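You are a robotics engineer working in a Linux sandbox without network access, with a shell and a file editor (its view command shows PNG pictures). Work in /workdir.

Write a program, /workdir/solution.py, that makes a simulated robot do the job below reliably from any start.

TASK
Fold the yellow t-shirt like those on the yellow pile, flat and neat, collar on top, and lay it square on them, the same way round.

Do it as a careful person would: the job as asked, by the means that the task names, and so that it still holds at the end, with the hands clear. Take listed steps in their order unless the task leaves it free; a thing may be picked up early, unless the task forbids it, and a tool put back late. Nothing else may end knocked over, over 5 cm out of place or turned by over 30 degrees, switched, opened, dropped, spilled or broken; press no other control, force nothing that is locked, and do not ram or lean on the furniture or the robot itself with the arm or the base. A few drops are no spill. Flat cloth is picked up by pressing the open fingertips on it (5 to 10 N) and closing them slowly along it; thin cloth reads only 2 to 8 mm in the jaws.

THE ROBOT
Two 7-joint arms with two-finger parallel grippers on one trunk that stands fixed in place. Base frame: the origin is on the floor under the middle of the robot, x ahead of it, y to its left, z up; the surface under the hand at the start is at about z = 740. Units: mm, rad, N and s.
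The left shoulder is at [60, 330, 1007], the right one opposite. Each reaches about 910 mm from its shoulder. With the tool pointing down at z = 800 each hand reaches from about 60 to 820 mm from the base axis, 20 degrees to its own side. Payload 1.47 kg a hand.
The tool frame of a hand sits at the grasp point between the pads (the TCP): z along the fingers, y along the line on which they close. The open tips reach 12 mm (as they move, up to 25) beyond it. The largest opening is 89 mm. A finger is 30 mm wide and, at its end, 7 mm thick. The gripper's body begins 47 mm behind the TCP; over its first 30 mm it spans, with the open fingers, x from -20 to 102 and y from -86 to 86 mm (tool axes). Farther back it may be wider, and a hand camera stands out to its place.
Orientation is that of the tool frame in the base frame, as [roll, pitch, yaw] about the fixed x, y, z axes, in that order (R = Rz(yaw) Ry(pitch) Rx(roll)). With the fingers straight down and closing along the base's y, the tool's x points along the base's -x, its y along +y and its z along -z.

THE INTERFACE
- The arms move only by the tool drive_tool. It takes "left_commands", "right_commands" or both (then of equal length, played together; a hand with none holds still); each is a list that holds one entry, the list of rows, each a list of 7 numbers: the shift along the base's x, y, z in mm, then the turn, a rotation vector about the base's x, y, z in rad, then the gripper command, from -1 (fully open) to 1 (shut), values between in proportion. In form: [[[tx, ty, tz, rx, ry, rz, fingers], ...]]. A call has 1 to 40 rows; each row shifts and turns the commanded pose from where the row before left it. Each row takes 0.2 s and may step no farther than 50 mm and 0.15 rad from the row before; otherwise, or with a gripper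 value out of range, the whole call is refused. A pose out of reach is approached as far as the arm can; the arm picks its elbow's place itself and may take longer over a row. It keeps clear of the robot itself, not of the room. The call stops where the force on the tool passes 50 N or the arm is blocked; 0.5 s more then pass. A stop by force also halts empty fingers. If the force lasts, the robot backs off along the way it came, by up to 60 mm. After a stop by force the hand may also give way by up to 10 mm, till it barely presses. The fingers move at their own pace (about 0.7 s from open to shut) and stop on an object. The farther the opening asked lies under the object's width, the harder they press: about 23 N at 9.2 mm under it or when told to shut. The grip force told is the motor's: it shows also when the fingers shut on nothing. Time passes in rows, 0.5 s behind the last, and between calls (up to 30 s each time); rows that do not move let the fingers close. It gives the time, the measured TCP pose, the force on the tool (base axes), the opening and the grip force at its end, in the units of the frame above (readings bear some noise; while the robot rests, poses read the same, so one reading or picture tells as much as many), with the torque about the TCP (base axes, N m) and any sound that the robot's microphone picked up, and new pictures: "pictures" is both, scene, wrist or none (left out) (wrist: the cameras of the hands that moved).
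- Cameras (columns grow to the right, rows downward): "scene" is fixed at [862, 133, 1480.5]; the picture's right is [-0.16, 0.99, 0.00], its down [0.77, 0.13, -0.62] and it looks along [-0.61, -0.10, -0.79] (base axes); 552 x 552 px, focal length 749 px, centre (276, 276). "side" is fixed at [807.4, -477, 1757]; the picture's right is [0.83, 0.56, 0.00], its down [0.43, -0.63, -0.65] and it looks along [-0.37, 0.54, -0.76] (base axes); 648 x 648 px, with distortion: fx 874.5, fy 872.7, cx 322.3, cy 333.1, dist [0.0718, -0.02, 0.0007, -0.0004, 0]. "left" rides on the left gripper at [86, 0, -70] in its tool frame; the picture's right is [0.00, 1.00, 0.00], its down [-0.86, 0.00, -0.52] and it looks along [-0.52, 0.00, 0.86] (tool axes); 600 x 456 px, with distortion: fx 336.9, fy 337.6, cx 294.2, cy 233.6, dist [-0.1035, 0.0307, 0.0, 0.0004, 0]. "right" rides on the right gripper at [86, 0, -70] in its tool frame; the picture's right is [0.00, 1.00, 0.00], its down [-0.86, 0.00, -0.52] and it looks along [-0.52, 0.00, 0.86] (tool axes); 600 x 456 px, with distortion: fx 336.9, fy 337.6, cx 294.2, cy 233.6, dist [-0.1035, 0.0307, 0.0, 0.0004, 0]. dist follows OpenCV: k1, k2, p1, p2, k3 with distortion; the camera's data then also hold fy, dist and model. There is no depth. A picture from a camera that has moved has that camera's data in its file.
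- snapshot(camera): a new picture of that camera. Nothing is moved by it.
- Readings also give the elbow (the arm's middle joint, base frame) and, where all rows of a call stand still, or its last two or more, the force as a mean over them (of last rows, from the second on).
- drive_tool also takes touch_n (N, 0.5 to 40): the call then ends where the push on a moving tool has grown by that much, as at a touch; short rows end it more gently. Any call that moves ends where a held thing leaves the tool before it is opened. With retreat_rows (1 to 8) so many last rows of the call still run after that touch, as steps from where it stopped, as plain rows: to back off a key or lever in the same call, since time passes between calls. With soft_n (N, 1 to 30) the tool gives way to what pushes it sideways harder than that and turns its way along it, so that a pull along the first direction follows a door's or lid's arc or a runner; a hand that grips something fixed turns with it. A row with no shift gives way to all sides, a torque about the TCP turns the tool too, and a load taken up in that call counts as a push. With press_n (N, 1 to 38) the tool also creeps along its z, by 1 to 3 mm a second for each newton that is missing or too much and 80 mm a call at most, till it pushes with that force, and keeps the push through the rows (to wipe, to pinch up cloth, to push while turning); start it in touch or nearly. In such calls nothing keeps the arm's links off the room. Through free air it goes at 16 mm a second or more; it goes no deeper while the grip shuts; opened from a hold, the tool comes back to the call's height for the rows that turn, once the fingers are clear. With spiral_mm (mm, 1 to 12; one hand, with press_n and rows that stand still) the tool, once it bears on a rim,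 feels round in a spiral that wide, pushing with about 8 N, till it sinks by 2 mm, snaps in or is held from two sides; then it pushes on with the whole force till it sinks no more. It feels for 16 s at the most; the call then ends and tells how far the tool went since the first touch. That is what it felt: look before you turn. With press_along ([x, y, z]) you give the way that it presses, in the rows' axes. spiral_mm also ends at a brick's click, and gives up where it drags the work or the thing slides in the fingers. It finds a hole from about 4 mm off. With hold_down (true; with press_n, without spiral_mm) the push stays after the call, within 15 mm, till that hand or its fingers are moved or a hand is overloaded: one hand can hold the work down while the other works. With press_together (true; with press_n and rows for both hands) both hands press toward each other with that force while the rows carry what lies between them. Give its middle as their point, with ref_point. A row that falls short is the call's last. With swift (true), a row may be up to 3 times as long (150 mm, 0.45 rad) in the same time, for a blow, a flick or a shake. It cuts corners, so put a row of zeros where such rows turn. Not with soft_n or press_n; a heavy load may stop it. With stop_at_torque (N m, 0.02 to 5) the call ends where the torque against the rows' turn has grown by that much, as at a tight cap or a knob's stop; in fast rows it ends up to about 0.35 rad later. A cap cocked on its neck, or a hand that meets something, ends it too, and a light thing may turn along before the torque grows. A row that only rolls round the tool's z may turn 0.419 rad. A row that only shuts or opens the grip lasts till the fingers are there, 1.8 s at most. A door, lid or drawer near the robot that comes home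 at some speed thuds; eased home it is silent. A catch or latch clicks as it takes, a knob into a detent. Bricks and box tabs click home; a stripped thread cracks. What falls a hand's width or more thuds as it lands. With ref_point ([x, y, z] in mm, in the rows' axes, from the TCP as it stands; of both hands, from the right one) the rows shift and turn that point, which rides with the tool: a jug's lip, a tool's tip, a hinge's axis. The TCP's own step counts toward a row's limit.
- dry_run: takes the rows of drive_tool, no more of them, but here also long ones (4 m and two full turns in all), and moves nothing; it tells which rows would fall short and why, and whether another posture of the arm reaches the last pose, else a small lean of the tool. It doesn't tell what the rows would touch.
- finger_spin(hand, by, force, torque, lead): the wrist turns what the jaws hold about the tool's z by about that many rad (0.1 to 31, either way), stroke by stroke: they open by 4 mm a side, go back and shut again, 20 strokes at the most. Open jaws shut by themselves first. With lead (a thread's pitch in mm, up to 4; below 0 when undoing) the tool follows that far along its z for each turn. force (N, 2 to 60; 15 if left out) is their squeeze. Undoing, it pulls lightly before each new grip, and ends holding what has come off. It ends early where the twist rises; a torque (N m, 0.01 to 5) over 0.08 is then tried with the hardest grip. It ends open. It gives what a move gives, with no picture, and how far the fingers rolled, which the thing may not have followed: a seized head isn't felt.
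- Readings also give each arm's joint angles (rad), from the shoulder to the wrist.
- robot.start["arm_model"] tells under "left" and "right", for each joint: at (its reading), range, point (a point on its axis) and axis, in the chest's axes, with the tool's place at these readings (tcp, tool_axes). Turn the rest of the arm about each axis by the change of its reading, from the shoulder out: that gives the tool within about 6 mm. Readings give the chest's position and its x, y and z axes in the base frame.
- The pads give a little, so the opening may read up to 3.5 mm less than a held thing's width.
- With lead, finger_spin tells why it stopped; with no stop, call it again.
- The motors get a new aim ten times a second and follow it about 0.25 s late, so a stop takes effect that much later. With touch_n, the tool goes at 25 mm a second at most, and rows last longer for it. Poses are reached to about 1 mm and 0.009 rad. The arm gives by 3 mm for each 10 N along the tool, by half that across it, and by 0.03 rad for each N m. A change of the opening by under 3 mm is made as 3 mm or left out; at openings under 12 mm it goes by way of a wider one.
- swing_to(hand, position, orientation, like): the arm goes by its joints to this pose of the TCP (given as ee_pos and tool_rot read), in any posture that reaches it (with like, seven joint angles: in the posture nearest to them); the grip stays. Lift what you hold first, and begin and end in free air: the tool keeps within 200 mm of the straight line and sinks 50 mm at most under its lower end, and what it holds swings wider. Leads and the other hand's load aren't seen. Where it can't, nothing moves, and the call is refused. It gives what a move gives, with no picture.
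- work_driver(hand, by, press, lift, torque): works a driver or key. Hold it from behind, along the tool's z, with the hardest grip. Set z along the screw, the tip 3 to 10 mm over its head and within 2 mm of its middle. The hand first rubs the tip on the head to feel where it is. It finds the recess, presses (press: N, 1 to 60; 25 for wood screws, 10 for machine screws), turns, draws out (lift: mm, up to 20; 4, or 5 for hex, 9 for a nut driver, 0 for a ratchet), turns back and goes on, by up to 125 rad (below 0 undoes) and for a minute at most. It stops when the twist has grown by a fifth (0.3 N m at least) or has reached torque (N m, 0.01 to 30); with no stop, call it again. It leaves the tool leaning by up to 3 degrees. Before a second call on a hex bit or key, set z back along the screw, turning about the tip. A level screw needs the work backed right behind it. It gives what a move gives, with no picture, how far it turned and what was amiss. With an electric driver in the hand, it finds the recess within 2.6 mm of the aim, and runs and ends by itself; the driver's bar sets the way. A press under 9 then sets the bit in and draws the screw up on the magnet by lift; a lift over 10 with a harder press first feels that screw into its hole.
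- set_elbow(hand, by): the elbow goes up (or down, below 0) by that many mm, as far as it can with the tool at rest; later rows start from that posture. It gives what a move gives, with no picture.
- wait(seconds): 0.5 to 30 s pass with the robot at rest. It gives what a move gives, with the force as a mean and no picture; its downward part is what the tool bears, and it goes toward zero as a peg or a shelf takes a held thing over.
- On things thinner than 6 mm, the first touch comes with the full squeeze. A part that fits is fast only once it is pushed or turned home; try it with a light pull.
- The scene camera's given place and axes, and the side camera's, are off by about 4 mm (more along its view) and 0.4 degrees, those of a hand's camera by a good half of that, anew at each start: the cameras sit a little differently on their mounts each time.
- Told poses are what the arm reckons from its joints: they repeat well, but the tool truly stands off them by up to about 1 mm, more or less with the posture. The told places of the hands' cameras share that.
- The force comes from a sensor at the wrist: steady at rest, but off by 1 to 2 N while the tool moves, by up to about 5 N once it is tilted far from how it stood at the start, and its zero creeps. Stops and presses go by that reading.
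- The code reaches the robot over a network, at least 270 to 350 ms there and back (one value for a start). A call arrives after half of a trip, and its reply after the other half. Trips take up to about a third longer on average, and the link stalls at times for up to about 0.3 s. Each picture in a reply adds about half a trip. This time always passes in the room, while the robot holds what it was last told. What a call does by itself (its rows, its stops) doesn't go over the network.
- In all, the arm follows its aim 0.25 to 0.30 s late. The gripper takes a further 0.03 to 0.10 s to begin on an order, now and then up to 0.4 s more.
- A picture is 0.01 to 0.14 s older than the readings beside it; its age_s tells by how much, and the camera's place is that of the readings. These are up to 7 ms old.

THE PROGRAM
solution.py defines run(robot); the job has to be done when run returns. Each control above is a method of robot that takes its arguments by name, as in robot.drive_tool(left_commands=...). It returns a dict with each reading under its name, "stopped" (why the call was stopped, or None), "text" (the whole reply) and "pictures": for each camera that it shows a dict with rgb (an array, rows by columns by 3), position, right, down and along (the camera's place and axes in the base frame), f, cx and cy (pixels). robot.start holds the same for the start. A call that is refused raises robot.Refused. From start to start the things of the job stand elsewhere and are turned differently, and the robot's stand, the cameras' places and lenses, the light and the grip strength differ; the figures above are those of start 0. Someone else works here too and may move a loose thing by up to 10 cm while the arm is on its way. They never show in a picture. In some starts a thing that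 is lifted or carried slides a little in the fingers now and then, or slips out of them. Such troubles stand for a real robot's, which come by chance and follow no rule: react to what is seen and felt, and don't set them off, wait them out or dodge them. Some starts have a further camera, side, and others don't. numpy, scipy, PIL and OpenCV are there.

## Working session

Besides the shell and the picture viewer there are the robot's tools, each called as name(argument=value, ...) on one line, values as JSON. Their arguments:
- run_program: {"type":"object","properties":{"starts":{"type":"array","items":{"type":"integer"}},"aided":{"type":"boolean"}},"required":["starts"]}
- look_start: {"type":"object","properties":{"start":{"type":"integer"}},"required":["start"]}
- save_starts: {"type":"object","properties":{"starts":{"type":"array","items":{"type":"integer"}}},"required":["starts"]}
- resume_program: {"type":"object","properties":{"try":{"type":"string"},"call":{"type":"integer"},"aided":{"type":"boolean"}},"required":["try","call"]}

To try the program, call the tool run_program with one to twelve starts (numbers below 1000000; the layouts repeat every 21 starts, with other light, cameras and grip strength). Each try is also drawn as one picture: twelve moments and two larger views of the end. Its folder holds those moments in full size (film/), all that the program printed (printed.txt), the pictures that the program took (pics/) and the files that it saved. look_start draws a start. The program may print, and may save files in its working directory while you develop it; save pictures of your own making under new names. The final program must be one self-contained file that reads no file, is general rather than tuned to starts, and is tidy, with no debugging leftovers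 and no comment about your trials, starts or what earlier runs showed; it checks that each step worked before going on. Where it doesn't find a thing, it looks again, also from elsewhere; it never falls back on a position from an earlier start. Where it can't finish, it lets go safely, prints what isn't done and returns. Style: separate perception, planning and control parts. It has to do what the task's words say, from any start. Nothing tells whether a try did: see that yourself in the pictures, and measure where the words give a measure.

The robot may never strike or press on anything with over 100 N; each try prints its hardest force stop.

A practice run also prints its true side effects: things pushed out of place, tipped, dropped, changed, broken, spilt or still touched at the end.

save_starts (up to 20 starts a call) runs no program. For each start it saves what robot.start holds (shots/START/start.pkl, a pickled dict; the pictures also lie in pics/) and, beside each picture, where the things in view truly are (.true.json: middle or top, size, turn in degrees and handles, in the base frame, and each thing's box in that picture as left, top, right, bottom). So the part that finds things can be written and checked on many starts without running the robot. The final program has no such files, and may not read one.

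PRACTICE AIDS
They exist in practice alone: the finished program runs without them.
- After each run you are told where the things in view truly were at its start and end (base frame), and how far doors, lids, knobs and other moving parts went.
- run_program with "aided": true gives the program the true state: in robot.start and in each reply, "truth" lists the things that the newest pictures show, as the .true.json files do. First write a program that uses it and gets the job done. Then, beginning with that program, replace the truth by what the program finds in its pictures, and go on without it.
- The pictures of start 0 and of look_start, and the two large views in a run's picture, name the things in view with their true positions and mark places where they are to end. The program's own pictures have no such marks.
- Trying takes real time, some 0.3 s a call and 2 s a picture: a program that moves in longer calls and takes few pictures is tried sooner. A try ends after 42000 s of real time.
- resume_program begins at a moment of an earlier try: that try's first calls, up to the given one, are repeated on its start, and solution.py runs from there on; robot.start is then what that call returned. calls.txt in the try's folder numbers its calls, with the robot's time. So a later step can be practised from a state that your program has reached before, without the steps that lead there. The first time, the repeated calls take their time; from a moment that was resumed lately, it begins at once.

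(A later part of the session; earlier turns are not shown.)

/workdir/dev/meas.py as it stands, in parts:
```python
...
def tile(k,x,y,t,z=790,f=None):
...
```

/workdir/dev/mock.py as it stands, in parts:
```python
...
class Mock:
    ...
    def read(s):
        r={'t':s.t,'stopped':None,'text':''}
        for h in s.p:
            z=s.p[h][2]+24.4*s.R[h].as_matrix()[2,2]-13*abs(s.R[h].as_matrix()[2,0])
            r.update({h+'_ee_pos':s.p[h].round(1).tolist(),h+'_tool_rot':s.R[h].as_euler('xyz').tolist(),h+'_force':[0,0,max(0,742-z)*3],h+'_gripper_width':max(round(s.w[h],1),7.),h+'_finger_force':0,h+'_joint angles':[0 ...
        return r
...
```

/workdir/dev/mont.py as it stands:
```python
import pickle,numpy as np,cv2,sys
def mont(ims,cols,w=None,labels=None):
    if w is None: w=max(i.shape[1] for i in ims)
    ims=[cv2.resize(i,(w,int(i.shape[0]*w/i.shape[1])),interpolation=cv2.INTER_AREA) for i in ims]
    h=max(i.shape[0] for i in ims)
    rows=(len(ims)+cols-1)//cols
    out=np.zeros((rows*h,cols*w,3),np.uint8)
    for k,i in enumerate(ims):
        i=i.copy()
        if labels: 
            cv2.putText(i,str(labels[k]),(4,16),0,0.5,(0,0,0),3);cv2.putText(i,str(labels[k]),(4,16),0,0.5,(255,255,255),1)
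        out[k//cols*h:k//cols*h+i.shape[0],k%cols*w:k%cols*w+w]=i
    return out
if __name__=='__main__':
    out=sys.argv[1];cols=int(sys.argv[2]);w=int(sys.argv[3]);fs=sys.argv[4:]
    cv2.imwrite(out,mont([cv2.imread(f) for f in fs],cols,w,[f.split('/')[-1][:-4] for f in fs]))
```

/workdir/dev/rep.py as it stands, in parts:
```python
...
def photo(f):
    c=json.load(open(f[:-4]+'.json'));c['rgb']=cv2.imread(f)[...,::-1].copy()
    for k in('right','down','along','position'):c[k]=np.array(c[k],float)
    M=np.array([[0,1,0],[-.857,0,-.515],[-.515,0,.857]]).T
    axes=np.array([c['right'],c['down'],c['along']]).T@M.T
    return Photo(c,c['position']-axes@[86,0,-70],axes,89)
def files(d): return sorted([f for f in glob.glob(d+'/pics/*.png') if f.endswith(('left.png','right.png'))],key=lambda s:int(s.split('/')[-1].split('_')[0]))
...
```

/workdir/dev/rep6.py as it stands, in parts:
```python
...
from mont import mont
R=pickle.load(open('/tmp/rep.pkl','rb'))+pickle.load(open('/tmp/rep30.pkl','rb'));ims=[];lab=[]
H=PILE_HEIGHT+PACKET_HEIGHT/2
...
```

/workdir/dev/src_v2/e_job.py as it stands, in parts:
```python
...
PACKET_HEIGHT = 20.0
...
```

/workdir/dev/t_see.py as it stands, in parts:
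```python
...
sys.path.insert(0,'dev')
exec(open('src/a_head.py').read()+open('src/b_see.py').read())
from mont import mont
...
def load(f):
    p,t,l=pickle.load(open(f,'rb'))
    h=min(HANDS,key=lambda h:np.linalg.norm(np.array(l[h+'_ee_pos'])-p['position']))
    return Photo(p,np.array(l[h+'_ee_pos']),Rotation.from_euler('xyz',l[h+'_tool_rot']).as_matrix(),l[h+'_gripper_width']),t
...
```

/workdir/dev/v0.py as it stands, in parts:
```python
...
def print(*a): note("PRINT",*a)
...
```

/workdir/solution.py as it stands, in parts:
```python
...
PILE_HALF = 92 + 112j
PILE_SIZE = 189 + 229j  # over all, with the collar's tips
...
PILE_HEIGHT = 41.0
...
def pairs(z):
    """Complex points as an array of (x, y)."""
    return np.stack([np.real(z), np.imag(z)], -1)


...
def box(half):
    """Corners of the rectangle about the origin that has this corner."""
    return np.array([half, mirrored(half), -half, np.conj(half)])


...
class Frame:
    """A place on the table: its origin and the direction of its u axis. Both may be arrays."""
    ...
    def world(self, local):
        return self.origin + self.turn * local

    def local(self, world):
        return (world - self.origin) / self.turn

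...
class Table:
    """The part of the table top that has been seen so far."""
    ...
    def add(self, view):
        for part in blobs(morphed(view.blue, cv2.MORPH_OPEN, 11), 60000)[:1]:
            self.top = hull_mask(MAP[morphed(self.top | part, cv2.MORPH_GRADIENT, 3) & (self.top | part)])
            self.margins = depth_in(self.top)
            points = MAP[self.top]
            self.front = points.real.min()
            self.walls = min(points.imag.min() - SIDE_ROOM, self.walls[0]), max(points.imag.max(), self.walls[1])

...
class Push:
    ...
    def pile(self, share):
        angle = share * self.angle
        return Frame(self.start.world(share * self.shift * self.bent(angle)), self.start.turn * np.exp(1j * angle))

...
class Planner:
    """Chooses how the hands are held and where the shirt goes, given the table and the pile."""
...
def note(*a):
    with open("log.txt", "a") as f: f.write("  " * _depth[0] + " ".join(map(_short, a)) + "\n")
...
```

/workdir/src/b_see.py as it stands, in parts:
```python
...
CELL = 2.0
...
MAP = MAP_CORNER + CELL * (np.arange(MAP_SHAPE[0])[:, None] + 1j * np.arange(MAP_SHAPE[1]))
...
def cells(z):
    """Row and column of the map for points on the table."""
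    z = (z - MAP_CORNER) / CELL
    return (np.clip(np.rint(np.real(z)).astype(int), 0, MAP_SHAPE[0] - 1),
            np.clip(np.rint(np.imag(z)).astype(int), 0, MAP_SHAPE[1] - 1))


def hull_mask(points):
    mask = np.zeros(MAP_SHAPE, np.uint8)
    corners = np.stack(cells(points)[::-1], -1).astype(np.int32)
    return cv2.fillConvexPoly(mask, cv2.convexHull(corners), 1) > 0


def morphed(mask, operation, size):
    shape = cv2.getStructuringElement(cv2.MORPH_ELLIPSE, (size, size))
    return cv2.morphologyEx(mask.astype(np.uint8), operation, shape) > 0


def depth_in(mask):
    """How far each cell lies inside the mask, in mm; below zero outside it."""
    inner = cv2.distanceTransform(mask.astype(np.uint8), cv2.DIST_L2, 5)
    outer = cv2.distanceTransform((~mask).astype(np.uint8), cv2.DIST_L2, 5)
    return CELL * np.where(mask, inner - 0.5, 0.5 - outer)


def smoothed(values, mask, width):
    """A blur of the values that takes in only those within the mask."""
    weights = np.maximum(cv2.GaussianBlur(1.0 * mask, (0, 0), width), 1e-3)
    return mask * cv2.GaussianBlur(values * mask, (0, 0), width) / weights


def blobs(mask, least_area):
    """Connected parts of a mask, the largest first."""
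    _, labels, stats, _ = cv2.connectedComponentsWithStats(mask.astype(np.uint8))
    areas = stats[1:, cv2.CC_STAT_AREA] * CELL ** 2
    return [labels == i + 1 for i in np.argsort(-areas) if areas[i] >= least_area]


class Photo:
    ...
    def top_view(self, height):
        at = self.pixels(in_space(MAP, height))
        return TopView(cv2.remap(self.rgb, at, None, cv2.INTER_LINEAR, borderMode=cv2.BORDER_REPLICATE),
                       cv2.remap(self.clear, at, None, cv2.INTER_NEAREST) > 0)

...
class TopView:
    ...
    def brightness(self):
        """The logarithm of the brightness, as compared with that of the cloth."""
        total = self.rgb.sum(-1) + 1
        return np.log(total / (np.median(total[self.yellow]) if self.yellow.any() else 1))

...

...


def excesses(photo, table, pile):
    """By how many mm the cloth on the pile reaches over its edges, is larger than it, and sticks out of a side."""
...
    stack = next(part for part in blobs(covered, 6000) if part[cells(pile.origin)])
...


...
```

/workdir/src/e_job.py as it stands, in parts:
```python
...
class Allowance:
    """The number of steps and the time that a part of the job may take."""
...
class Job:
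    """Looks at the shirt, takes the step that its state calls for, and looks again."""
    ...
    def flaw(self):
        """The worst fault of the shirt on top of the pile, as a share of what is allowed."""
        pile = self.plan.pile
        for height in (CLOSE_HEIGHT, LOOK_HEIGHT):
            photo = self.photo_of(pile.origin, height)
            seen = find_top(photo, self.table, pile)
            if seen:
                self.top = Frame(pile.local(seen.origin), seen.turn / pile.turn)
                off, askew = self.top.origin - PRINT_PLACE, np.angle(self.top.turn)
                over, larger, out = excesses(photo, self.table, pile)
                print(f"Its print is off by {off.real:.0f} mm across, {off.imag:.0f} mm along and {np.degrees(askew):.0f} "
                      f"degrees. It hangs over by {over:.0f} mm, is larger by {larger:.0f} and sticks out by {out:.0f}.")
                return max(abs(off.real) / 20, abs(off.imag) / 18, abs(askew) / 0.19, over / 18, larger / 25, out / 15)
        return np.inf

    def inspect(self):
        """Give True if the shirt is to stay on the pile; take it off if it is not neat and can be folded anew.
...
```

View /workdir/view/a.png

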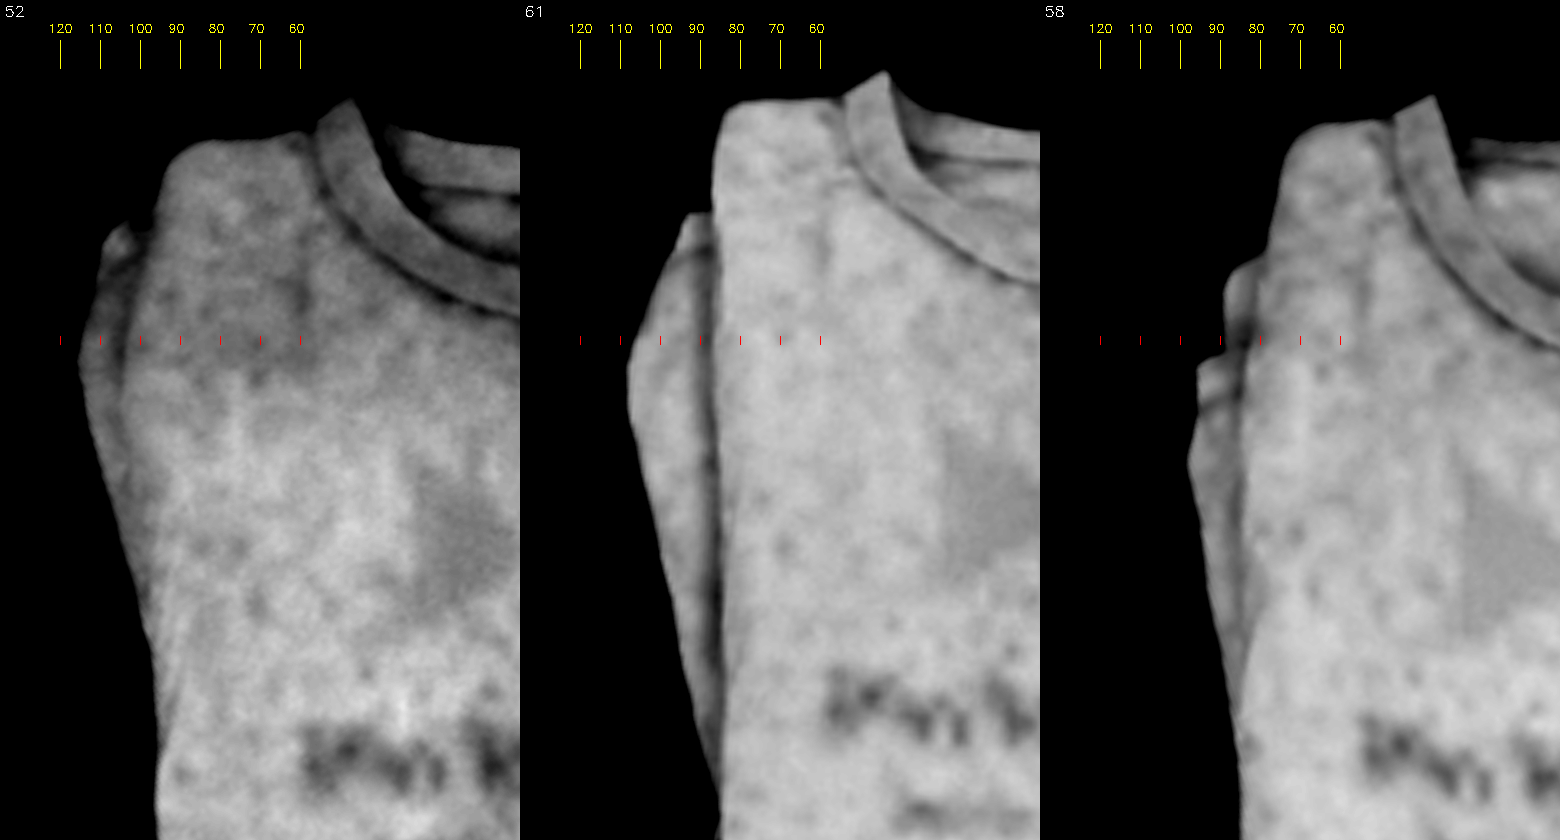

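```bash
cd /workdir && diff solution.py dev/solution_v9.py && python - <<'E'
s=open('src/b_see.py').read()
i=s.index('def excesses(');j=s.index('\n\n\n',i)
s=s[:i]+'''def sticking_out(points, shade, pile, side):
    """How far a lower layer sticks out of one side, as a bulge of the outline or beyond the top layer's shadow."""
    levels = np.arange(-90, 81, CELL)
    edge = np.where(np.abs(points.imag - levels[:, None]) < CELL, side * points.real, 0).max(1)
    bulge = np.max(edge - np.linspace(edge[:6].max(), edge[-6:].max(), len(edge)))
    by_hem = np.abs(levels - 30) <= 30
    levels, edge = levels[by_hem], edge[by_hem]
    lines = np.array([u + slope * (levels - 30) for u, slope in product(range(66, 106), np.linspace(-0.15, 0.15, 7))])
    darkness = shade[cells(pile.world(side * lines + 1j * levels))].mean(1)
    if darkness.max() < 0.04 or edge.max() < PILE_HALF.real:  # there is no shadow, or it may lie on the pile itself
        return bulge
    return max(bulge, np.max(edge - lines[darkness.argmax()]) + CELL)


def excesses(photo, table, pile):
    """By how many mm the cloth on the pile reaches over its edges, is larger than it, and sticks out of a side."""
    view = photo.top_view(PILE_HEIGHT + PACKET_HEIGHT / 2)
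    covered = morphed(view.yellow & (table.margins > -40), cv2.MORPH_OPEN, 3) | hull_mask(pile.world(box(PILE_HALF / 2)))
    stack = next(part for part in blobs(covered, 6000) if part[cells(pile.origin)])
    light, inner = view.brightness(), depth_in(stack) > 4
    shade = smoothed(light, inner, 3) - smoothed(light, inner, 0.7)
    points, size = pile.local(MAP[stack]), pairs(PILE_SIZE)
    return (np.max(np.abs(pairs(points)) - size / 2), np.max(np.ptp(pairs(points), axis=0) - size),
            max(sticking_out(points, shade, pile, side) for side in (1, -1)))'''+s[j:]
open('src/b_see.py','w').write(s)
s=open('src/e_job.py').read();assert s.count('bulge')==3
open('src/e_job.py','w').write(s.replace('bulge','out'))
E
bash dev/build.sh dev/v0.py && timeout 300 python dev/mock.py 2 && grep -h PRINT /tmp/mock/2/log.txt | tail -2; bash dev/build.sh final && python - <<'E'
import sys,pickle
sys.path.insert(0,'dev')
from rep import *
import solution as N
for r in pickle.load(open('/tmp/rep.pkl','rb'))+pickle.load(open('/tmp/rep30.pkl','rb')):
    res=[]
    for taken in (11,45):
        j=N.Job.__new__(N.Job);j.table=r['table'];j.plan=N.Planner(j.table,r['pile']);j.top=None;j.delivered=True
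        j.allowance=N.Allowance(72,35500);j.allowance.taken=taken
        j.photo_of=lambda *a:photo(r['f']);j.fetch=lambda *a:None
        N.print=(lambda s:res.append(s[s.index('It hangs'):])) if taken==11 else (lambda s:None)
        res.append('keep' if j.inspect() else 'REDO')
    print(r['f'][14:16],*res)
E
awk 'length>125' solution.py; grep -c "pickle\|note(" solution.py
```

```text
1877 solution.py
2 cpu 9 t 229 0 setbacks
    PRINT Its print is off by 0 mm across, -12 mm along and 0 degrees. It hangs over by -2 mm, is larger by -5 and sticks out by 0.
PRINT Done: the shirt lies folded on the pile.
1814 solution.py
23 It hangs over by 16 mm, is larger by 16 and sticks out by 5. keep keep
28 It hangs over by 9 mm, is larger by 15 and sticks out by 16. REDO REDO
45 It hangs over by 1 mm, is larger by 0 and sticks out by 7. REDO REDO
45 It hangs over by 14 mm, is larger by 7 and sticks out by 6. keep keep
59 It hangs over by 13 mm, is larger by 6 and sticks out by 7. REDO keep
60 It hangs over by 13 mm, is larger by 12 and sticks out by 22. REDO REDO
60 It hangs over by 18 mm, is larger by 8 and sticks out by 20. REDO REDO
60 It hangs over by 16 mm, is larger by 17 and sticks out by 17. REDO REDO
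75 It hangs over by 10 mm, is larger by 12 and sticks out by 4. keep keep
29 It hangs over by 8 mm, is larger by 11 and sticks out by 2. keep keep
32 It hangs over by 11 mm, is larger by 20 and sticks out by 3. REDO REDO
32 It hangs over by 7 mm, is larger by 7 and sticks out by 4. keep keep
42 It hangs over by 9 mm, is larger by 10 and sticks out by 16. REDO REDO
47 It hangs over by 20 mm, is larger by 22 and sticks out by 11. REDO REDO
47 It hangs over by 22 mm, is larger by 24 and sticks out by 9. REDO REDO
47 It hangs over by 13 mm, is larger by 22 and sticks out by 4. keep keep
55 It hangs over by 10 mm, is larger by 5 and sticks out by 5. keep keep
57 It hangs over by 9 mm, is larger by 18 and sticks out by 24. REDO REDO
43 It hangs over by 14 mm, is larger by 14 and sticks out by 3. keep keep
46 It hangs over by 8 mm, is larger by -2 and sticks out by 2. keep keep
48 It hangs over by 11 mm, is larger by 4 and sticks out by 1. keep keep
51 It hangs over by 10 mm, is larger by 8 and sticks out by 9. keep keep
52 It hangs over by 9 mm, is larger by 3 and sticks out by 12. keep keep
56 It hangs over by 9 mm, is larger by 15 and sticks out by 5. keep keep
58 It hangs over by 8 mm, is larger by 15 and sticks out by 14. REDO keep
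61 It hangs over by 13 mm, is larger by 17 and sticks out by 22. REDO REDO
62 It hangs over by 4 mm, is larger by 5 and sticks out by 10. keep keep
66 It hangs over by 5 mm, is larger by 10 and sticks out by 2. keep keep
78 It hangs over by 11 mm, is larger by 18 and sticks out by 2. keep keep
80 It hangs over by 19 mm, is larger by 28 and sticks out by 8. REDO REDO
80 It hangs over by 9 mm, is larger by 12 and sticks out by 5. keep keep
0
```

run_program(starts=[63,65,68,70,71,73,74,76,79,81,82,96])

```text
start 63: the program ran to its end; ended at 2492 s after 937 calls; force stops 0; side effects: none; picture: runs/031_start63/film.png
truly, at the start (base frame, mm): yellow school t-shirt middle [549.0, 94.0, 766.0], its own corners (two of the hem, then the upper outer ends) [[565.0, 84.0, 741.0], [543.0, 147.0, 741.0], [528.0, 186.0, 745.0], [600.0, 9.0, 741.0]], the middle of its top edge [570.0, 207.0, 741.0], 24% lying open
truly, at the end (base frame, mm): yellow school t-shirt middle [724.0, -261.0, 797.0], its own corners (two of the hem, then the upper outer ends) [[790.0, -164.0, 789.0], [825.0, -232.0, 795.0], [770.0, -290.0, 796.0], [708.0, -209.0, 799.0]], the middle of its top edge [825.0, -229.0, 800.0], 24% lying open; folded yellow t-shirt middle [732.0, -254.0, 771.0], turned -65.0 degrees; folded yellow t-shirt middle [738.0, -256.0, 750.0], turned -65.0 degrees
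Sliding the pile.
Spreading the shirt by two corners.
Spreading the shirt by its hem.
Spreading the shirt by its shoulders.
Spreading the shirt by its hem.
Folding a side in.
Folding a side in.
Folding the shirt in half.
Sliding the pile.
Laying the shirt on the pile.
Its print is off by 14 mm across, -10 mm along and 0 degrees. It hangs over by 9 mm, is larger by 4 and sticks out by 20.
Taking the shirt to a free spot.
Sliding the pile.
Spreading the shirt by two corners.
Spreading the shirt by two corners.
Spreading the shirt by two corners.
Spreading the shirt by its shoulders.
Spreading the shirt by its hem.
Folding a side in.
Folding a side in.
Folding the shirt in half.
Sliding the pile.
Laying the shirt on the pile.
Its print is off by 6 mm across, -20 mm along and 2 degrees. It hangs over by 8 mm, is larger by 6 and sticks out by 12.
Taking the shirt to a free spot.
Sliding the pile.
Spreading the shirt by two corners.
Spreading the shirt by two corners.
Spreading the shirt by its shoulders.
Spreading the shirt by its hem.
Spreading the shirt by its shoulders.
Folding a side in.
Folding a side in.
Folding the shirt in half.
Sliding the pile.
Laying the shirt on the pile.
Its print is off by -4 mm across, -20 mm along and 8 degrees. It hangs over by 9 mm, is larger by -0 and sticks out by 4.
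Taking the shirt to a free spot.
Sliding the pile.
Spreading the shirt by two corners.
Spreading the shirt by two corners.
Spreading the shirt by its shoulders.
Spreading the shirt by its hem.
Spreading the shirt by its shoulders.
Setback: a move was stopped: stopped in row 8 (left hand): the held thing left the tool; the commanded pose is now the measured one
Spreading the shirt by two corners.
Spreading the shirt by two corners.
Spreading the shirt by its shoulders.
Spreading the shirt by two corners.
Spreading the shirt by its shoulders.
Spreading the shirt by its hem.
Folding a side in.
Folding a side in.
Folding the shirt in half.
Sliding the pile.
Laying the shirt on the pile.
Its print is off by 16 mm across, -17 mm along and -1 degrees. It hangs over by 0 mm, is larger by -5 and sticks out by 1.
Sliding the pile.
Done: the shirt lies folded on the pile.

start 65: the program ran to its end; ended at 1028 s after 389 calls; force stops 0; side effects: none; picture: runs/031_start65/film.png
truly, at the start (base frame, mm): yellow school t-shirt middle [519.0, 5.0, 766.0], its own corners (two of the hem, then the upper outer ends) [[536.0, -3.0, 741.0], [504.0, 56.0, 741.0], [483.0, 93.0, 745.0], [582.0, -71.0, 741.0]], the middle of its top edge [522.0, 120.0, 741.0], 24% lying open; folded yellow t-shirt middle [520.0, -234.0, 771.0], turned -65.0 degrees; folded yellow t-shirt middle [522.0, -244.0, 750.0], turned -68.0 degrees
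truly, at the end (base frame, mm): yellow school t-shirt middle [508.0, -243.0, 797.0], its own corners (two of the hem, then the upper outer ends) [[557.0, -167.0, 795.0], [581.0, -230.0, 786.0], [580.0, -270.0, 793.0], [516.0, -154.0, 797.0]], the middle of its top edge [621.0, -197.0, 783.0], 28% lying open; folded yellow t-shirt middle [519.0, -234.0, 771.0], turned -65.0 degrees; folded yellow t-shirt middle [522.0, -244.0, 750.0], turned -68.0 degrees
Spreading the shirt by two corners.
Spreading the shirt by its hem.
Spreading the shirt by its shoulders.
Folding a side in.
Folding a side in.
Folding the shirt in half.
Laying the shirt on the pile.
Its print is off by -15 mm across, 2 mm along and 10 degrees. It hangs over by 19 mm, is larger by 24 and sticks out by 7.
Taking the shirt to a free spot.
Spreading the shirt by two corners.
Spreading the shirt by two corners.
Spreading the shirt by two corners.
Taking the shirt to a free spot.
Spreading the shirt by two corners.
Spreading the shirt by two corners.
Spreading the shirt by its hem.
Spreading the shirt by its shoulders.
Spreading the shirt by its hem.
Folding a side in.
Folding a side in.
Folding the shirt in half.
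Laying the shirt on the pile.
Its print is off by 12 mm across, -3 mm along and 5 degrees. It hangs over by 9 mm, is larger by 13 and sticks out by 2.
Done: the shirt lies folded on the pile.

start 68: the program ran to its end; ended at 2522 s after 993 calls; force stops 0; side effects: none; picture: runs/031_start68/film.png
truly, at the start (base frame, mm): yellow school t-shirt middle [529.0, 17.0, 766.0], its own corners (two of the hem, then the upper outer ends) [[547.0, 13.0, 741.0], [505.0, 65.0, 741.0], [478.0, 97.0, 745.0], [605.0, -46.0, 741.0]], the middle of its top edge [511.0, 131.0, 741.0], 24% lying open; folded yellow t-shirt middle [649.0, -370.0, 771.0], turned -73.0 degrees; folded yellow t-shirt middle [651.0, -374.0, 750.0], turned -75.0 degrees
truly, at the end (base frame, mm): yellow school t-shirt middle [634.0, -400.0, 796.0], its own corners (two of the hem, then the upper outer ends) [[708.0, -365.0, 783.0], [699.0, -425.0, 799.0], [651.0, -452.0, 800.0], [669.0, -347.0, 791.0]], the middle of its top edge [752.0, -377.0, 783.0], 28% lying open; folded yellow t-shirt middle [645.0, -377.0, 771.0], turned -75.0 degrees; folded yellow t-shirt middle [648.0, -374.0, 750.0], turned -75.0 degrees
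Sliding the pile.
Spreading the shirt by two corners.
Spreading the shirt by its hem.
Spreading the shirt by its shoulders.
Spreading the shirt by its hem.
Folding a side in.
Folding a side in.
Folding the shirt in half.
Taking the shirt to a free spot.
Spreading the shirt by two corners.
Spreading the shirt by two corners.
Spreading the shirt by its hem.
Spreading the shirt by its shoulders.
Spreading the shirt by its hem.
Folding a side in.
Folding a side in.
Folding the shirt in half.
Laying the shirt on the pile.
Its print is off by 5 mm across, 1 mm along and 17 degrees. It hangs over by 18 mm, is larger by 22 and sticks out by 24.
Taking the shirt to a free spot.
Spreading the shirt by two corners.
Spreading the shirt by two corners.
Spreading the shirt by its shoulders.
Folding a side in.
Folding a side in.
Folding the shirt in half.
Laying the shirt on the pile.
Its print is off by 25 mm across, 1 mm along and -3 degrees. It hangs over by 18 mm, is larger by 11 and sticks out by 8.
Taking the shirt to a free spot.
Spreading the shirt by two corners.
Spreading the shirt by two corners.
Spreading the shirt by its shoulders.
Folding a side in.
Setback: a move was stopped: stopped in row 6 (right hand): the held thing left the tool; the commanded pose is now the measured one
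Folding a side in.
Folding a side in.
Folding the shirt in half.
Laying the shirt on the pile.
Its print is off by -6 mm across, -8 mm along and 15 degrees. It hangs over by 23 mm, is larger by 37 and sticks out by 30.
Taking the shirt to a free spot.
Spreading the shirt by two corners.
Spreading the shirt by two corners.
Spreading the shirt by its shoulders.
Folding a side in.
Folding a side in.
Folding the shirt in half.
Laying the shirt on the pile.
Its print is off by 7 mm across, -9 mm along and 12 degrees. It hangs over by 8 mm, is larger by 8 and sticks out by 4.
Taking the shirt to a free spot.
Spreading the shirt by two corners.
Spreading the shirt by two corners.
Spreading the shirt by its shoulders.
Spreading the shirt by its hem.
Spreading the shirt by its shoulders.
Spreading the shirt by its hem.
Folding a side in.
Folding a side in.
Folding the shirt in half.
Laying the shirt on the pile.
Its print is off by 18 mm across, -6 mm along and 0 degrees. It hangs over by 17 mm, is larger by 11 and sticks out by 5.
Sliding the pile.
Done: the shirt lies folded on the pile.

start 70: the program ran to its end; ended at 622 s after 258 calls; force stops 0; side effects: none; picture: runs/031_start70/film.png
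truly, at the start (base frame, mm): yellow school t-shirt middle [425.0, 92.0, 766.0], its own corners (two of the hem, then the upper outer ends) [[441.0, 81.0, 741.0], [422.0, 145.0, 741.0], [409.0, 185.0, 745.0], [471.0, 4.0, 741.0]], the middle of its top edge [453.0, 203.0, 741.0], 24% lying open; folded yellow t-shirt middle [571.0, -250.0, 771.0], turned -73.0 degrees; folded yellow t-shirt middle [573.0, -254.0, 750.0], turned -75.0 degrees
truly, at the end (base frame, mm): yellow school t-shirt middle [556.0, -250.0, 796.0], its own corners (two of the hem, then the upper outer ends) [[604.0, -211.0, 783.0], [643.0, -285.0, 792.0], [612.0, -233.0, 788.0], [584.0, -151.0, 785.0]], the middle of its top edge [679.0, -215.0, 783.0], 29% lying open; folded yellow t-shirt middle [571.0, -250.0, 771.0], turned -73.0 degrees; folded yellow t-shirt middle [573.0, -254.0, 750.0], turned -75.0 degrees
Spreading the shirt by two corners.
Spreading the shirt by its hem.
Folding a side in.
Folding a side in.
Folding the shirt in half.
Taking the shirt to a free spot.
Spreading the shirt by two corners.
Spreading the shirt by two corners.
Spreading the shirt by its shoulders.
Spreading the shirt by its hem.
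Folding a side in.
Folding a side in.
Folding the shirt in half.
Laying the shirt on the pile.
Its print is off by 4 mm across, 2 mm along and 2 degrees. It hangs over by 10 mm, is larger by 17 and sticks out by 11.
Done: the shirt lies folded on the pile.

start 71: the program ran to its end; ended at 343 s after 143 calls; force stops 0; side effects: none; picture: runs/031_start71/film.png
truly, at the start (base frame, mm): yellow school t-shirt middle [528.0, 194.0, 766.0], its own corners (two of the hem, then the upper outer ends) [[545.0, 185.0, 741.0], [519.0, 247.0, 741.0], [502.0, 285.0, 745.0], [584.0, 112.0, 741.0]], the middle of its top edge [543.0, 308.0, 741.0], 24% lying open; folded yellow t-shirt middle [523.0, -263.0, 771.0], turned -105.0 degrees; folded yellow t-shirt middle [519.0, -272.0, 750.0], turned -107.0 degrees
truly, at the end (base frame, mm): yellow school t-shirt middle [518.0, -265.0, 796.0], its own corners (two of the hem, then the upper outer ends) [[614.0, -251.0, 786.0], [569.0, -316.0, 796.0], [536.0, -302.0, 805.0], [583.0, -213.0, 802.0]], the middle of its top edge [628.0, -307.0, 783.0], 28% lying open; folded yellow t-shirt middle [523.0, -263.0, 771.0], turned -105.0 degrees; folded yellow t-shirt middle [519.0, -272.0, 750.0], turned -107.0 degrees
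Spreading the shirt by two corners.
Spreading the shirt by its hem.
Spreading the shirt by its shoulders.
Folding a side in.
Folding a side in.
Folding the shirt in half.
Laying the shirt on the pile.
Its print is off by 8 mm across, 6 mm along and -7 degrees. It hangs over by 16 mm, is larger by 10 and sticks out by 3.
Done: the shirt lies folded on the pile.

start 73: the program ran to its end; ended at 415 s after 161 calls; force stops 0; side effects: none; picture: runs/031_start73/film.png
truly, at the start (base frame, mm): yellow school t-shirt middle [499.0, 291.0, 766.0], its own corners (two of the hem, then the upper outer ends) [[514.0, 279.0, 741.0], [497.0, 344.0, 741.0], [485.0, 385.0, 745.0], [543.0, 202.0, 741.0]], the middle of its top edge [529.0, 401.0, 741.0], 24% lying open; folded yellow t-shirt middle [518.0, -25.0, 771.0], turned -88.0 degrees; folded yellow t-shirt middle [518.0, -33.0, 750.0], turned -91.0 degrees
truly, at the end (base frame, mm): yellow school t-shirt middle [494.0, -14.0, 796.0], its own corners (two of the hem, then the upper outer ends) [[571.0, 16.0, 790.0], [553.0, -21.0, 797.0], [550.0, -55.0, 794.0], [544.0, 32.0, 798.0]], the middle of its top edge [614.0, -9.0, 783.0], 28% lying open; folded yellow t-shirt middle [510.0, -15.0, 771.0], turned -86.0 degrees; folded yellow t-shirt middle [515.0, -13.0, 750.0], turned -86.0 degrees
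Sliding the pile.
Spreading the shirt by two corners.
Spreading the shirt by its hem.
Spreading the shirt by its shoulders.
Folding a side in.
Folding a side in.
Folding the shirt in half.
Laying the shirt on the pile.
Its print is off by 2 mm across, -2 mm along and 2 degrees. It hangs over by 10 mm, is larger by 14 and sticks out by 4.
Sliding the pile.
Done: the shirt lies folded on the pile.

start 74: the program ran to its end; ended at 1322 s after 516 calls; force stops 0; side effects: none; picture: runs/031_start74/film.png
truly, at the start (base frame, mm): yellow school t-shirt middle [523.0, 223.0, 766.0], its own corners (two of the hem, then the upper outer ends) [[540.0, 215.0, 741.0], [513.0, 276.0, 741.0], [495.0, 314.0, 745.0], [581.0, 143.0, 741.0]], the middle of its top edge [536.0, 337.0, 741.0], 24% lying open; folded yellow t-shirt middle [532.0, -122.0, 771.0], turned -69.0 degrees; folded yellow t-shirt middle [534.0, -129.0, 750.0], turned -72.0 degrees
truly, at the end (base frame, mm): yellow school t-shirt middle [511.0, -119.0, 796.0], its own corners (two of the hem, then the upper outer ends) [[564.0, -65.0, 786.0], [583.0, -122.0, 792.0], [555.0, -65.0, 790.0], [555.0, -122.0, 809.0]], the middle of its top edge [628.0, -83.0, 783.0], 29% lying open; folded yellow t-shirt middle [524.0, -115.0, 771.0], turned -66.0 degrees; folded yellow t-shirt middle [527.0, -119.0, 750.0], turned -67.0 degrees
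Sliding the pile.
Spreading the shirt by two corners.
Setback: the cloth slipped out of the fingers
Spreading the shirt by two corners.
Spreading the shirt by two corners.
Spreading the shirt by its shoulders.
Spreading the shirt by its hem.
Folding a side in.
Taking the shirt to a free spot.
Spreading the shirt by two corners.
Spreading the shirt by its shoulders.
Spreading the shirt by its hem.
Folding a side in.
Folding a side in.
Folding the shirt in half.
Laying the shirt on the pile.
Its print is off by -7 mm across, -0 mm along and 4 degrees. It hangs over by 13 mm, is larger by 18 and sticks out by 14.
Taking the shirt to a free spot.
Spreading the shirt by two corners.
Spreading the shirt by two corners.
Setback: the cloth slipped out of the fingers
Spreading the shirt by two corners.
Taking the shirt to a free spot.
Spreading the shirt by two corners.
Spreading the shirt by two corners.
Spreading the shirt by its shoulders.
Folding a side in.
Folding a side in.
Folding the shirt in half.
Laying the shirt on the pile.
Its print is off by 13 mm across, -1 mm along and -1 degrees. It hangs over by 10 mm, is larger by 13 and sticks out by 10.
Sliding the pile.
Done: the shirt lies folded on the pile.

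start 76: the program ran to its end; ended at 411 s after 171 calls; force stops 0; side effects: none; picture: runs/031_start76/film.png
truly, at the start (base frame, mm): yellow school t-shirt middle [393.0, 39.0, 766.0], its own corners (two of the hem, then the upper outer ends) [[410.0, 33.0, 741.0], [375.0, 90.0, 741.0], [353.0, 125.0, 745.0], [460.0, -33.0, 741.0]], the middle of its top edge [390.0, 154.0, 741.0], 24% lying open; folded yellow t-shirt middle [519.0, -392.0, 771.0], turned -64.0 degrees
truly, at the end (base frame, mm): yellow school t-shirt middle [522.0, -398.0, 798.0], its own corners (two of the hem, then the upper outer ends) [[577.0, -304.0, 786.0], [577.0, -402.0, 787.0], [578.0, -389.0, 787.0], [571.0, -403.0, 813.0]], the middle of its top edge [623.0, -339.0, 779.0], 29% lying open; folded yellow t-shirt middle [519.0, -392.0, 771.0], turned -64.0 degrees
Spreading the shirt by two corners.
Spreading the shirt by two corners.
Spreading the shirt by its shoulders.
Spreading the shirt by its hem.
Folding a side in.
Folding a side in.
Folding the shirt in half.
Laying the shirt on the pile.
Its print is off by 1 mm across, 5 mm along and -2 degrees. It hangs over by 15 mm, is larger by 19 and sticks out by 8.
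Done: the shirt lies folded on the pile.

start 79: the program ran to its end; ended at 2945 s after 1146 calls; force stops 0; side effects: none; picture: runs/031_start79/film.png
truly, at the start (base frame, mm): yellow school t-shirt middle [391.0, 120.0, 766.0], its own corners (two of the hem, then the upper outer ends) [[408.0, 110.0, 741.0], [384.0, 173.0, 741.0], [369.0, 212.0, 745.0], [444.0, 36.0, 741.0]], the middle of its top edge [410.0, 233.0, 741.0], 24% lying open; folded yellow t-shirt middle [521.0, -201.0, 771.0], turned -95.0 degrees; folded yellow t-shirt middle [519.0, -214.0, 750.0], turned -97.0 degrees
truly, at the end (base frame, mm): yellow school t-shirt middle [525.0, -203.0, 796.0], its own corners (two of the hem, then the upper outer ends) [[593.0, -142.0, 795.0], [603.0, -268.0, 790.0], [574.0, -224.0, 803.0], [575.0, -148.0, 804.0]], the middle of its top edge [640.0, -203.0, 773.0], 28% lying open; folded yellow t-shirt middle [521.0, -201.0, 771.0], turned -95.0 degrees; folded yellow t-shirt middle [519.0, -214.0, 750.0], turned -97.0 degrees
 shirt to a free spot.
Spreading the shirt by two corners.
Spreading the shirt by two corners.
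Spreading the shirt by its shoulders.
Spreading the shirt by its hem.
Spreading the shirt by its shoulders.
Folding a side in.
Folding a side in.
Folding the shirt in half.
Laying the shirt on the pile.
Its print is off by 20 mm across, 3 mm along and 0 degrees. It hangs over by 16 mm, is larger by 17 and sticks out by 24.
Taking the shirt to a free spot.
Spreading the shirt by two corners.
Spreading the shirt by two corners.
Spreading the shirt by two corners.
Taking the shirt to a free spot.
Spreading the shirt by two corners.
Spreading the shirt by two corners.
Spreading the shirt by two corners.
Spreading the shirt by its shoulders.
Folding a side in.
Folding a side in.
Folding the shirt in half.
Taking the shirt to a free spot.
Spreading the shirt by two corners.
Spreading the shirt by two corners.
Spreading the shirt by two corners.
Taking the shirt to a free spot.
Spreading the shirt by two corners.
Spreading the shirt by its shoulders.
Spreading the shirt by its hem.
Spreading the shirt by its shoulders.
Spreading the shirt by its hem.
Folding a side in.
Folding a side in.
Folding the shirt in half.
Laying the shirt on the pile.
Its print is off by 42 mm across, -15 mm along and -11 degrees. It hangs over by 27 mm, is larger by 21 and sticks out by 13.
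Taking the shirt to a free spot.
Spreading the shirt by two corners.
Spreading the shirt by two corners.
Setback: the cloth slipped out of the fingers
Spreading the shirt by two corners.
Setback: a pinch took no cloth
Taking the shirt to a free spot.
Spreading the shirt by two corners.
Spreading the shirt by two corners.
Spreading the shirt by two corners.
Spreading the shirt by its shoulders.
Folding a side in.
Taking the shirt to a free spot.
Spreading the shirt by two corners.
Spreading the shirt by its shoulders.
Spreading the shirt by its hem.
Spreading the shirt by its shoulders.
Spreading the shirt by its hem.
Folding a side in.
Folding a side in.
Taking the shirt to a free spot.
Setback: a pinch took no cloth
Taking the shirt to a free spot.
Spreading the shirt by two corners.
Spreading the shirt by its shoulders.
Spreading the shirt by its hem.
Folding a side in.
Folding a side in.
Folding the shirt in half.
Laying the shirt on the pile.
Its print is off by 10 mm across, 17 mm along and 8 degrees. It hangs over by 15 mm, is larger by 11 and sticks out by 8.
Done: the shirt lies folded on the pile.

start 81: the program ran to its end; ended at 2955 s after 1253 calls; force stops 0; side effects: none; picture: runs/031_start81/film.png
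truly, at the start (base frame, mm): yellow school t-shirt middle [619.0, -165.0, 766.0], its own corners (two of the hem, then the upper outer ends) [[635.0, -176.0, 741.0], [614.0, -112.0, 741.0], [600.0, -72.0, 745.0], [668.0, -251.0, 741.0]], the middle of its top edge [642.0, -53.0, 741.0], 24% lying open; folded yellow t-shirt middle [660.0, -584.0, 771.0], turned -120.0 degrees; folded yellow t-shirt middle [653.0, -586.0, 750.0], turned -122.0 degrees
truly, at the end (base frame, mm): yellow school t-shirt middle [647.0, -587.0, 797.0], its own corners (two of the hem, then the upper outer ends) [[759.0, -566.0, 788.0], [712.0, -664.0, 789.0], [691.0, -621.0, 792.0], [666.0, -648.0, 812.0]], the middle of its top edge [750.0, -637.0, 782.0], 27% lying open; folded yellow t-shirt middle [647.0, -586.0, 771.0], turned -123.0 degrees; folded yellow t-shirt middle [646.0, -581.0, 750.0], turned -122.0 degrees
Spreading the shirt by two corners.
Spreading the shirt by its hem.
Sliding the pile.
Spreading the shirt by its shoulders.
Folding a side in.
Folding a side in.
Folding the shirt in half.
Laying the shirt on the pile.
Its print is off by -16 mm across, -11 mm along and 12 degrees. It hangs over by 15 mm, is larger by 9 and sticks out by 7.
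Taking the shirt to a free spot.
Spreading the shirt by two corners.
Spreading the shirt by two corners.
Spreading the shirt by its shoulders.
Spreading the shirt by its hem.
Spreading the shirt by its shoulders.
Spreading the shirt by its hem.
Spreading the shirt by its shoulders.
Folding a side in.
Folding a side in.
Folding the shirt in half.
Laying the shirt on the pile.
Its print is off by 19 mm across, -6 mm along and -7 degrees. It hangs over by 27 mm, is larger by 18 and sticks out by 6.
Taking the shirt to a free spot.
Spreading the shirt by two corners.
Setback: the cloth slipped out of the fingers
Spreading the shirt by two corners.
Spreading the shirt by its shoulders.
Setback: a move was stopped: stopped in row 10 (right hand): the held thing left the tool; the commanded pose is now the measured one
Spreading the shirt by two corners.
Spreading the shirt by two corners.
Spreading the shirt by two corners.
Spreading the shirt by its shoulders.
Spreading the shirt by its hem.
Spreading the shirt by its shoulders.
Spreading the shirt by its hem.
Spreading the shirt by its shoulders.
Spreading the shirt by its hem.
Spreading the shirt by its shoulders.
Folding a side in.
Taking the shirt to a free spot.
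Spreading the shirt by two corners.
Spreading the shirt by its shoulders.
Spreading the shirt by its hem.
Spreading the shirt by its hem.
Spreading the shirt by two corners.
Spreading the shirt by two corners.
Setback: the cloth slipped out of the fingers
Spreading the shirt by two corners.
Taking the shirt to a free spot.
Spreading the shirt by two corners.
Spreading the shirt by its hem.
Folding a side in.
Folding a side in.
Folding the shirt in half.
Laying the shirt on the pile.
Its print is off by -5 mm across, 3 mm along and 10 degrees. It hangs over by 11 mm, is larger by 3 and sticks out by 9.
Sliding the pile.
Done: the shirt lies folded on the pile.

start 82: the program ran to its end; ended at 2965 s after 1120 calls; force stops 0; side effects: none; picture: runs/031_start82/film.png
truly, at the start (base frame, mm): yellow school t-shirt middle [660.0, 253.0, 766.0], its own corners (two of the hem, then the upper outer ends) [[674.0, 240.0, 741.0], [666.0, 306.0, 741.0], [660.0, 348.0, 745.0], [692.0, 160.0, 741.0]], the middle of its top edge [705.0, 359.0, 741.0], 24% lying open; folded yellow t-shirt middle [668.0, 37.0, 771.0], turned -114.0 degrees; folded yellow t-shirt middle [662.0, 35.0, 750.0], turned -116.0 degrees
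truly, at the end (base frame, mm): yellow school t-shirt middle [667.0, 44.0, 798.0], its own corners (two of the hem, then the upper outer ends) [[752.0, 46.0, 788.0], [726.0, -11.0, 793.0], [674.0, -5.0, 803.0], [729.0, 77.0, 801.0]], the middle of its top edge [771.0, -7.0, 780.0], 27% lying open; folded yellow t-shirt middle [668.0, 44.0, 771.0], turned -113.0 degrees; folded yellow t-shirt middle [664.0, 45.0, 750.0], turned -113.0 degrees
Sliding the pile.
Spreading the shirt by two corners.
Spreading the shirt by two corners.
Spreading the shirt by two corners.
Setback: a pinch took no cloth
Spreading the shirt by two corners.
Setback: a pinch took no cloth
Taking the shirt to a free spot.
Spreading the shirt by two corners.
Spreading the shirt by its shoulders.
Setback: a move was stopped: stopped in row 24 (right hand): the held thing left the tool; the commanded pose is now the measured one
Spreading the shirt by two corners.
Spreading the shirt by two corners.
Spreading the shirt by its shoulders.
Spreading the shirt by its hem.
Spreading the shirt by its shoulders.
Folding a side in.
Folding a side in.
Folding the shirt in half.
Taking the shirt to a free spot.
Spreading the shirt by two corners.
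Spreading the shirt by two corners.
Spreading the shirt by its hem.
Spreading the shirt by its shoulders.
Folding a side in.
Folding a side in.
Folding the shirt in half.
Taking the shirt to a free spot.
Spreading the shirt by two corners.
Spreading the shirt by two corners.
Spreading the shirt by two corners.
Spreading the shirt by its shoulders.
Spreading the shirt by its hem.
Spreading the shirt by its hem.
Spreading the shirt by two corners.
Spreading the shirt by two corners.
Spreading the shirt by two corners.
Setback: a pinch took no cloth
Spreading the shirt by two corners.
Spreading the shirt by its hem.
Spreading the shirt by its shoulders.
Spreading the shirt by its hem.
Spreading the shirt by its shoulders.
Spreading the shirt by its hem.
Spreading the shirt by its shoulders.
Folding a side in.
Folding a side in.
Folding the shirt in half.
Laying the shirt on the pile.
Its print is off by 13 mm across, 7 mm along and -3 degrees. It hangs over by 33 mm, is larger by 31 and sticks out by 9.
Taking the shirt to a free spot.
Spreading the shirt by two corners.
Setback: the left hand fell short of its goal
Spreading the shirt by two corners.
Setback: the shirt has been moved
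Taking the shirt to a free spot.
Spreading the shirt by two corners.
Spreading the shirt by two corners.
Spreading the shirt by its shoulders.
Spreading the shirt by its hem.
Spreading the shirt by its shoulders.
Folding a side in.
Folding a side in.
Folding the shirt in half.
Laying the shirt on the pile.
Its print is off by 6 mm across, 11 mm along and 3 degrees. It hangs over by 15 mm, is larger by 19 and sticks out by 10.
Sliding the pile.
Done: the shirt lies folded on the pile.

start 96: the program ran to its end; ended at 416 s after 160 calls; force stops 0; side effects: none; picture: runs/031_start96/film.png
truly, at the start (base frame, mm): yellow school t-shirt middle [516.0, 330.0, 766.0], its own corners (two of the hem, then the upper outer ends) [[534.0, 325.0, 741.0], [495.0, 379.0, 741.0], [469.0, 412.0, 745.0], [589.0, 263.0, 741.0]], the middle of its top edge [504.0, 444.0, 741.0], 24% lying open; folded yellow t-shirt middle [594.0, 60.0, 771.0], turned -78.0 degrees; folded yellow t-shirt middle [596.0, 58.0, 750.0], turned -81.0 degrees
truly, at the end (base frame, mm): yellow school t-shirt middle [589.0, 71.0, 797.0], its own corners (two of the hem, then the upper outer ends) [[665.0, 142.0, 787.0], [667.0, 60.0, 787.0], [627.0, 106.0, 792.0], [625.0, 135.0, 804.0]], the middle of its top edge [706.0, 87.0, 778.0], 29% lying open; folded yellow t-shirt middle [589.0, 66.0, 771.0], turned -76.0 degrees; folded yellow t-shirt middle [592.0, 69.0, 750.0], turned -76.0 degrees
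Sliding the pile.
Spreading the shirt by two corners.
Spreading the shirt by its hem.
Spreading the shirt by its shoulders.
Folding a side in.
Folding a side in.
Folding the shirt in half.
Laying the shirt on the pile.
Its print is off by 3 mm across, 14 mm along and -0 degrees. It hangs over by 6 mm, is larger by 7 and sticks out by 2.
Sliding the pile.
Done: the shirt lies folded on the pile.
```

```bash
cd /workdir && diff solution.py runs/031_start96/solution.py && echo same && python - <<'E'
import sys,cv2
sys.path.insert(0,'dev')
from meas import tile,mont
import rep
T={63:(732,-254,-65,825,-229),65:(519,-234,-65,621,-197),68:(645,-377,-75,752,-377),70:(571,-250,-73,679,-215),71:(523,-263,-105,628,-307),73:(510,-15,-86,614,-9),
74:(524,-115,-66,628,-83),76:(519,-392,-64,623,-339),79:(521,-201,-95,640,-203),81:(647,-586,-123,750,-637),82:(668,44,-113,771,-7),96:(589,66,-76,706,87)}
import numpy as np
ims=[]
for k,v in T.items():
    ims.append(tile(f'031_start{k}',*v[:3],z=795))
    F=rep.Frame(complex(*v[:2]),np.exp(1j*np.radians(v[2])));fs=rep.files(f'runs/031_start{k}');tb=rep.Table()
    for f in fs[2:4]+fs[-1:]: p=rep.photo(f);tb.add(p.top_view(0))
    print('   true neck',np.round(F.local(complex(*v[3:]))),'over/larger/out',np.round(rep.excesses(p,tb,F)))
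L=list(T)
cv2.imwrite('view/a.png',mont(ims[:6],3,544,L[:6]));cv2.imwrite('view/b.png',mont(ims[6:],3,544,L[6:]))
E
grep -h Setback runs/031_*/printed.txt | sed 's/in row.*hand)//' | cut -c1-70 | sort | uniq -c; for d in runs/031_*; do echo $d $(stat -c %y $d/printed.txt | cut -c9-19) placements $(grep -c "Its print" $d/printed.txt) steps $(grep -vc "Setback\|Its print\|Done" $d/printed.txt); done
```

```text
same
031_start63 x -89..98 y -113..112 size 187 x 225
   L [-79. -81. -82. -83. -86. -86. -87. -87. -89. -87. -80.] 
   R [93. 89. 90. 90. 89. 93. 95. 96. 98. 97. 91.]
   true neck (17+95j) over/larger/out [ 3. -3.  2.]
031_start65 x -87..98 y -125..122 size 185 x 247
   L [-81. -81. -81. -83. -84. -84. -86. -86. -86. -86. -77.] 
   R [92. 96. 95. 94. 96. 97. 98. 97. 98. 97. 93.]
   true neck (10+108j) over/larger/out [ 9. 14.  2.]
031_start68 x -87..114 y -127..115 size 201 x 242
   L [-73. -80. -80. -81. -83. -84. -85. -86. -86. -86. -63.] 
   R [ 97.  99. 102. 105. 107. 110. 112. 114. 113. 113. 107.]
   true neck (28+103j) over/larger/out [19. 11.  5.]
031_start70 x -100..97 y -127..123 size 197 x 250
   L [-91. -92. -93. -93. -94. -95. -99. -95. -91. -87. -83.] 
   R [87. 85. 87. 88. 89. 92. 93. 96. 97. 96. 95.]
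   true neck (-2+114j) over/larger/out [11. 18. 11.]
031_start71 x -89..112 y -111..127 size 201 x 238
   L [-77. -82. -83. -81. -81. -83. -84. -84. -88. -85. -75.] 
   R [ 80.  84.  89.  91.  94.  98. 103. 107. 110. 112. 110.]
   true neck (15+113j) over/larger/out [16. 10.  3.]
031_start73 x -99..90 y -123..126 size 188 x 248
   L [-93. -93. -93. -92. -94. -95. -97. -99. -98. -96. -91.] 
   R [81. 81. 83. 84. 86. 87. 89. 90. 90. 89. 84.]
   true neck (1+104j) over/larger/out [10. 17.  3.]
031_start74 x -99..100 y -128..117 size 199 x 245
   L [-90. -91. -94. -96. -98. -99. -99. -98. -91. -90. -78.] 
   R [81. 83. 83. 84. 87. 90. 96. 96. 98. 99. 76.]
   true neck (13+108j) over/larger/out [13. 13.  8.]
031_start76 x -99..112 y -104..130 size 211 x 234
   L [-70. -86. -89. -90. -91. -93. -96. -99. -99. -97. -96.] 
   R [ 92.  95.  99. 101. 104. 106. 110. 111. 111. 106.  99.]
   true neck (-2+117j) over/larger/out [16. 19.  6.]
031_start79 x -96..101 y -111..134 size 197 x 245
   L [-70. -77. -77. -79. -83. -87. -91. -96. -93. -93. -92.] 
   R [ 81. 100. 100.  99.  99.  98.  97.  97.  97.  98.  95.]
   true neck (-8+119j) over/larger/out [17. 13.  8.]
031_start81 x -102..89 y -116..121 size 191 x 236
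   L [ -77.  -81.  -83.  -86.  -88.  -91.  -94. -101.  -98.  -97.  -76.] 
   R [79. 89. 87. 86. 87. 86. 87. 89. 89. 87. 84.]
   true neck (-13+114j) over/larger/out [6. 3. 8.]
031_start82 x -94..92 y -109..120 size 186 x 229
   L [-79. -81. -81. -82. -84. -89. -91. -91. -94. -88. -84.] 
   R [79. 92. 89. 89. 90. 90. 91. 92. 91. 90. 86.]
   true neck (7+115j) over/larger/out [ 4. -2.  8.]
031_start96 x -97..103 y -109..125 size 199 x 234
   L [-86. -91. -91. -92. -91. -92. -95. -96. -96. -96. -92.] 
   R [ 86.  87.  85.  87.  89.  91.  94.  97. 101. 103.  99.]
   true neck (8+119j) over/larger/out [9. 8. 1.]
      4 Setback: a move was stopped: stopped : the held thing left the tool; t
      5 Setback: a pinch took no cloth
      5 Setback: the cloth slipped out of the fingers
      1 Setback: the left hand fell short of its goal
      1 Setback: the shirt has been moved
runs/031_start63 03 23:19:40 placements 4 steps 53
runs/031_start65 03 21:51:30 placements 2 steps 21
runs/031_start68 03 23:29:34 placements 5 steps 55
runs/031_start70 03 21:08:58 placements 1 steps 14
runs/031_start71 03 20:39:27 placements 1 steps 7
runs/031_start73 03 20:44:02 placements 1 steps 9
runs/031_start74 03 22:03:04 placements 2 steps 28
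runs/031_start76 03 20:49:45 placements 1 steps 8
runs/031_start79 04 00:15:47 placements 3 steps 63
runs/031_start81 04 00:03:06 placements 3 steps 51
runs/031_start82 03 23:57:42 placements 2 steps 59
runs/031_start96 03 20:43:46 placements 1 steps 9
```

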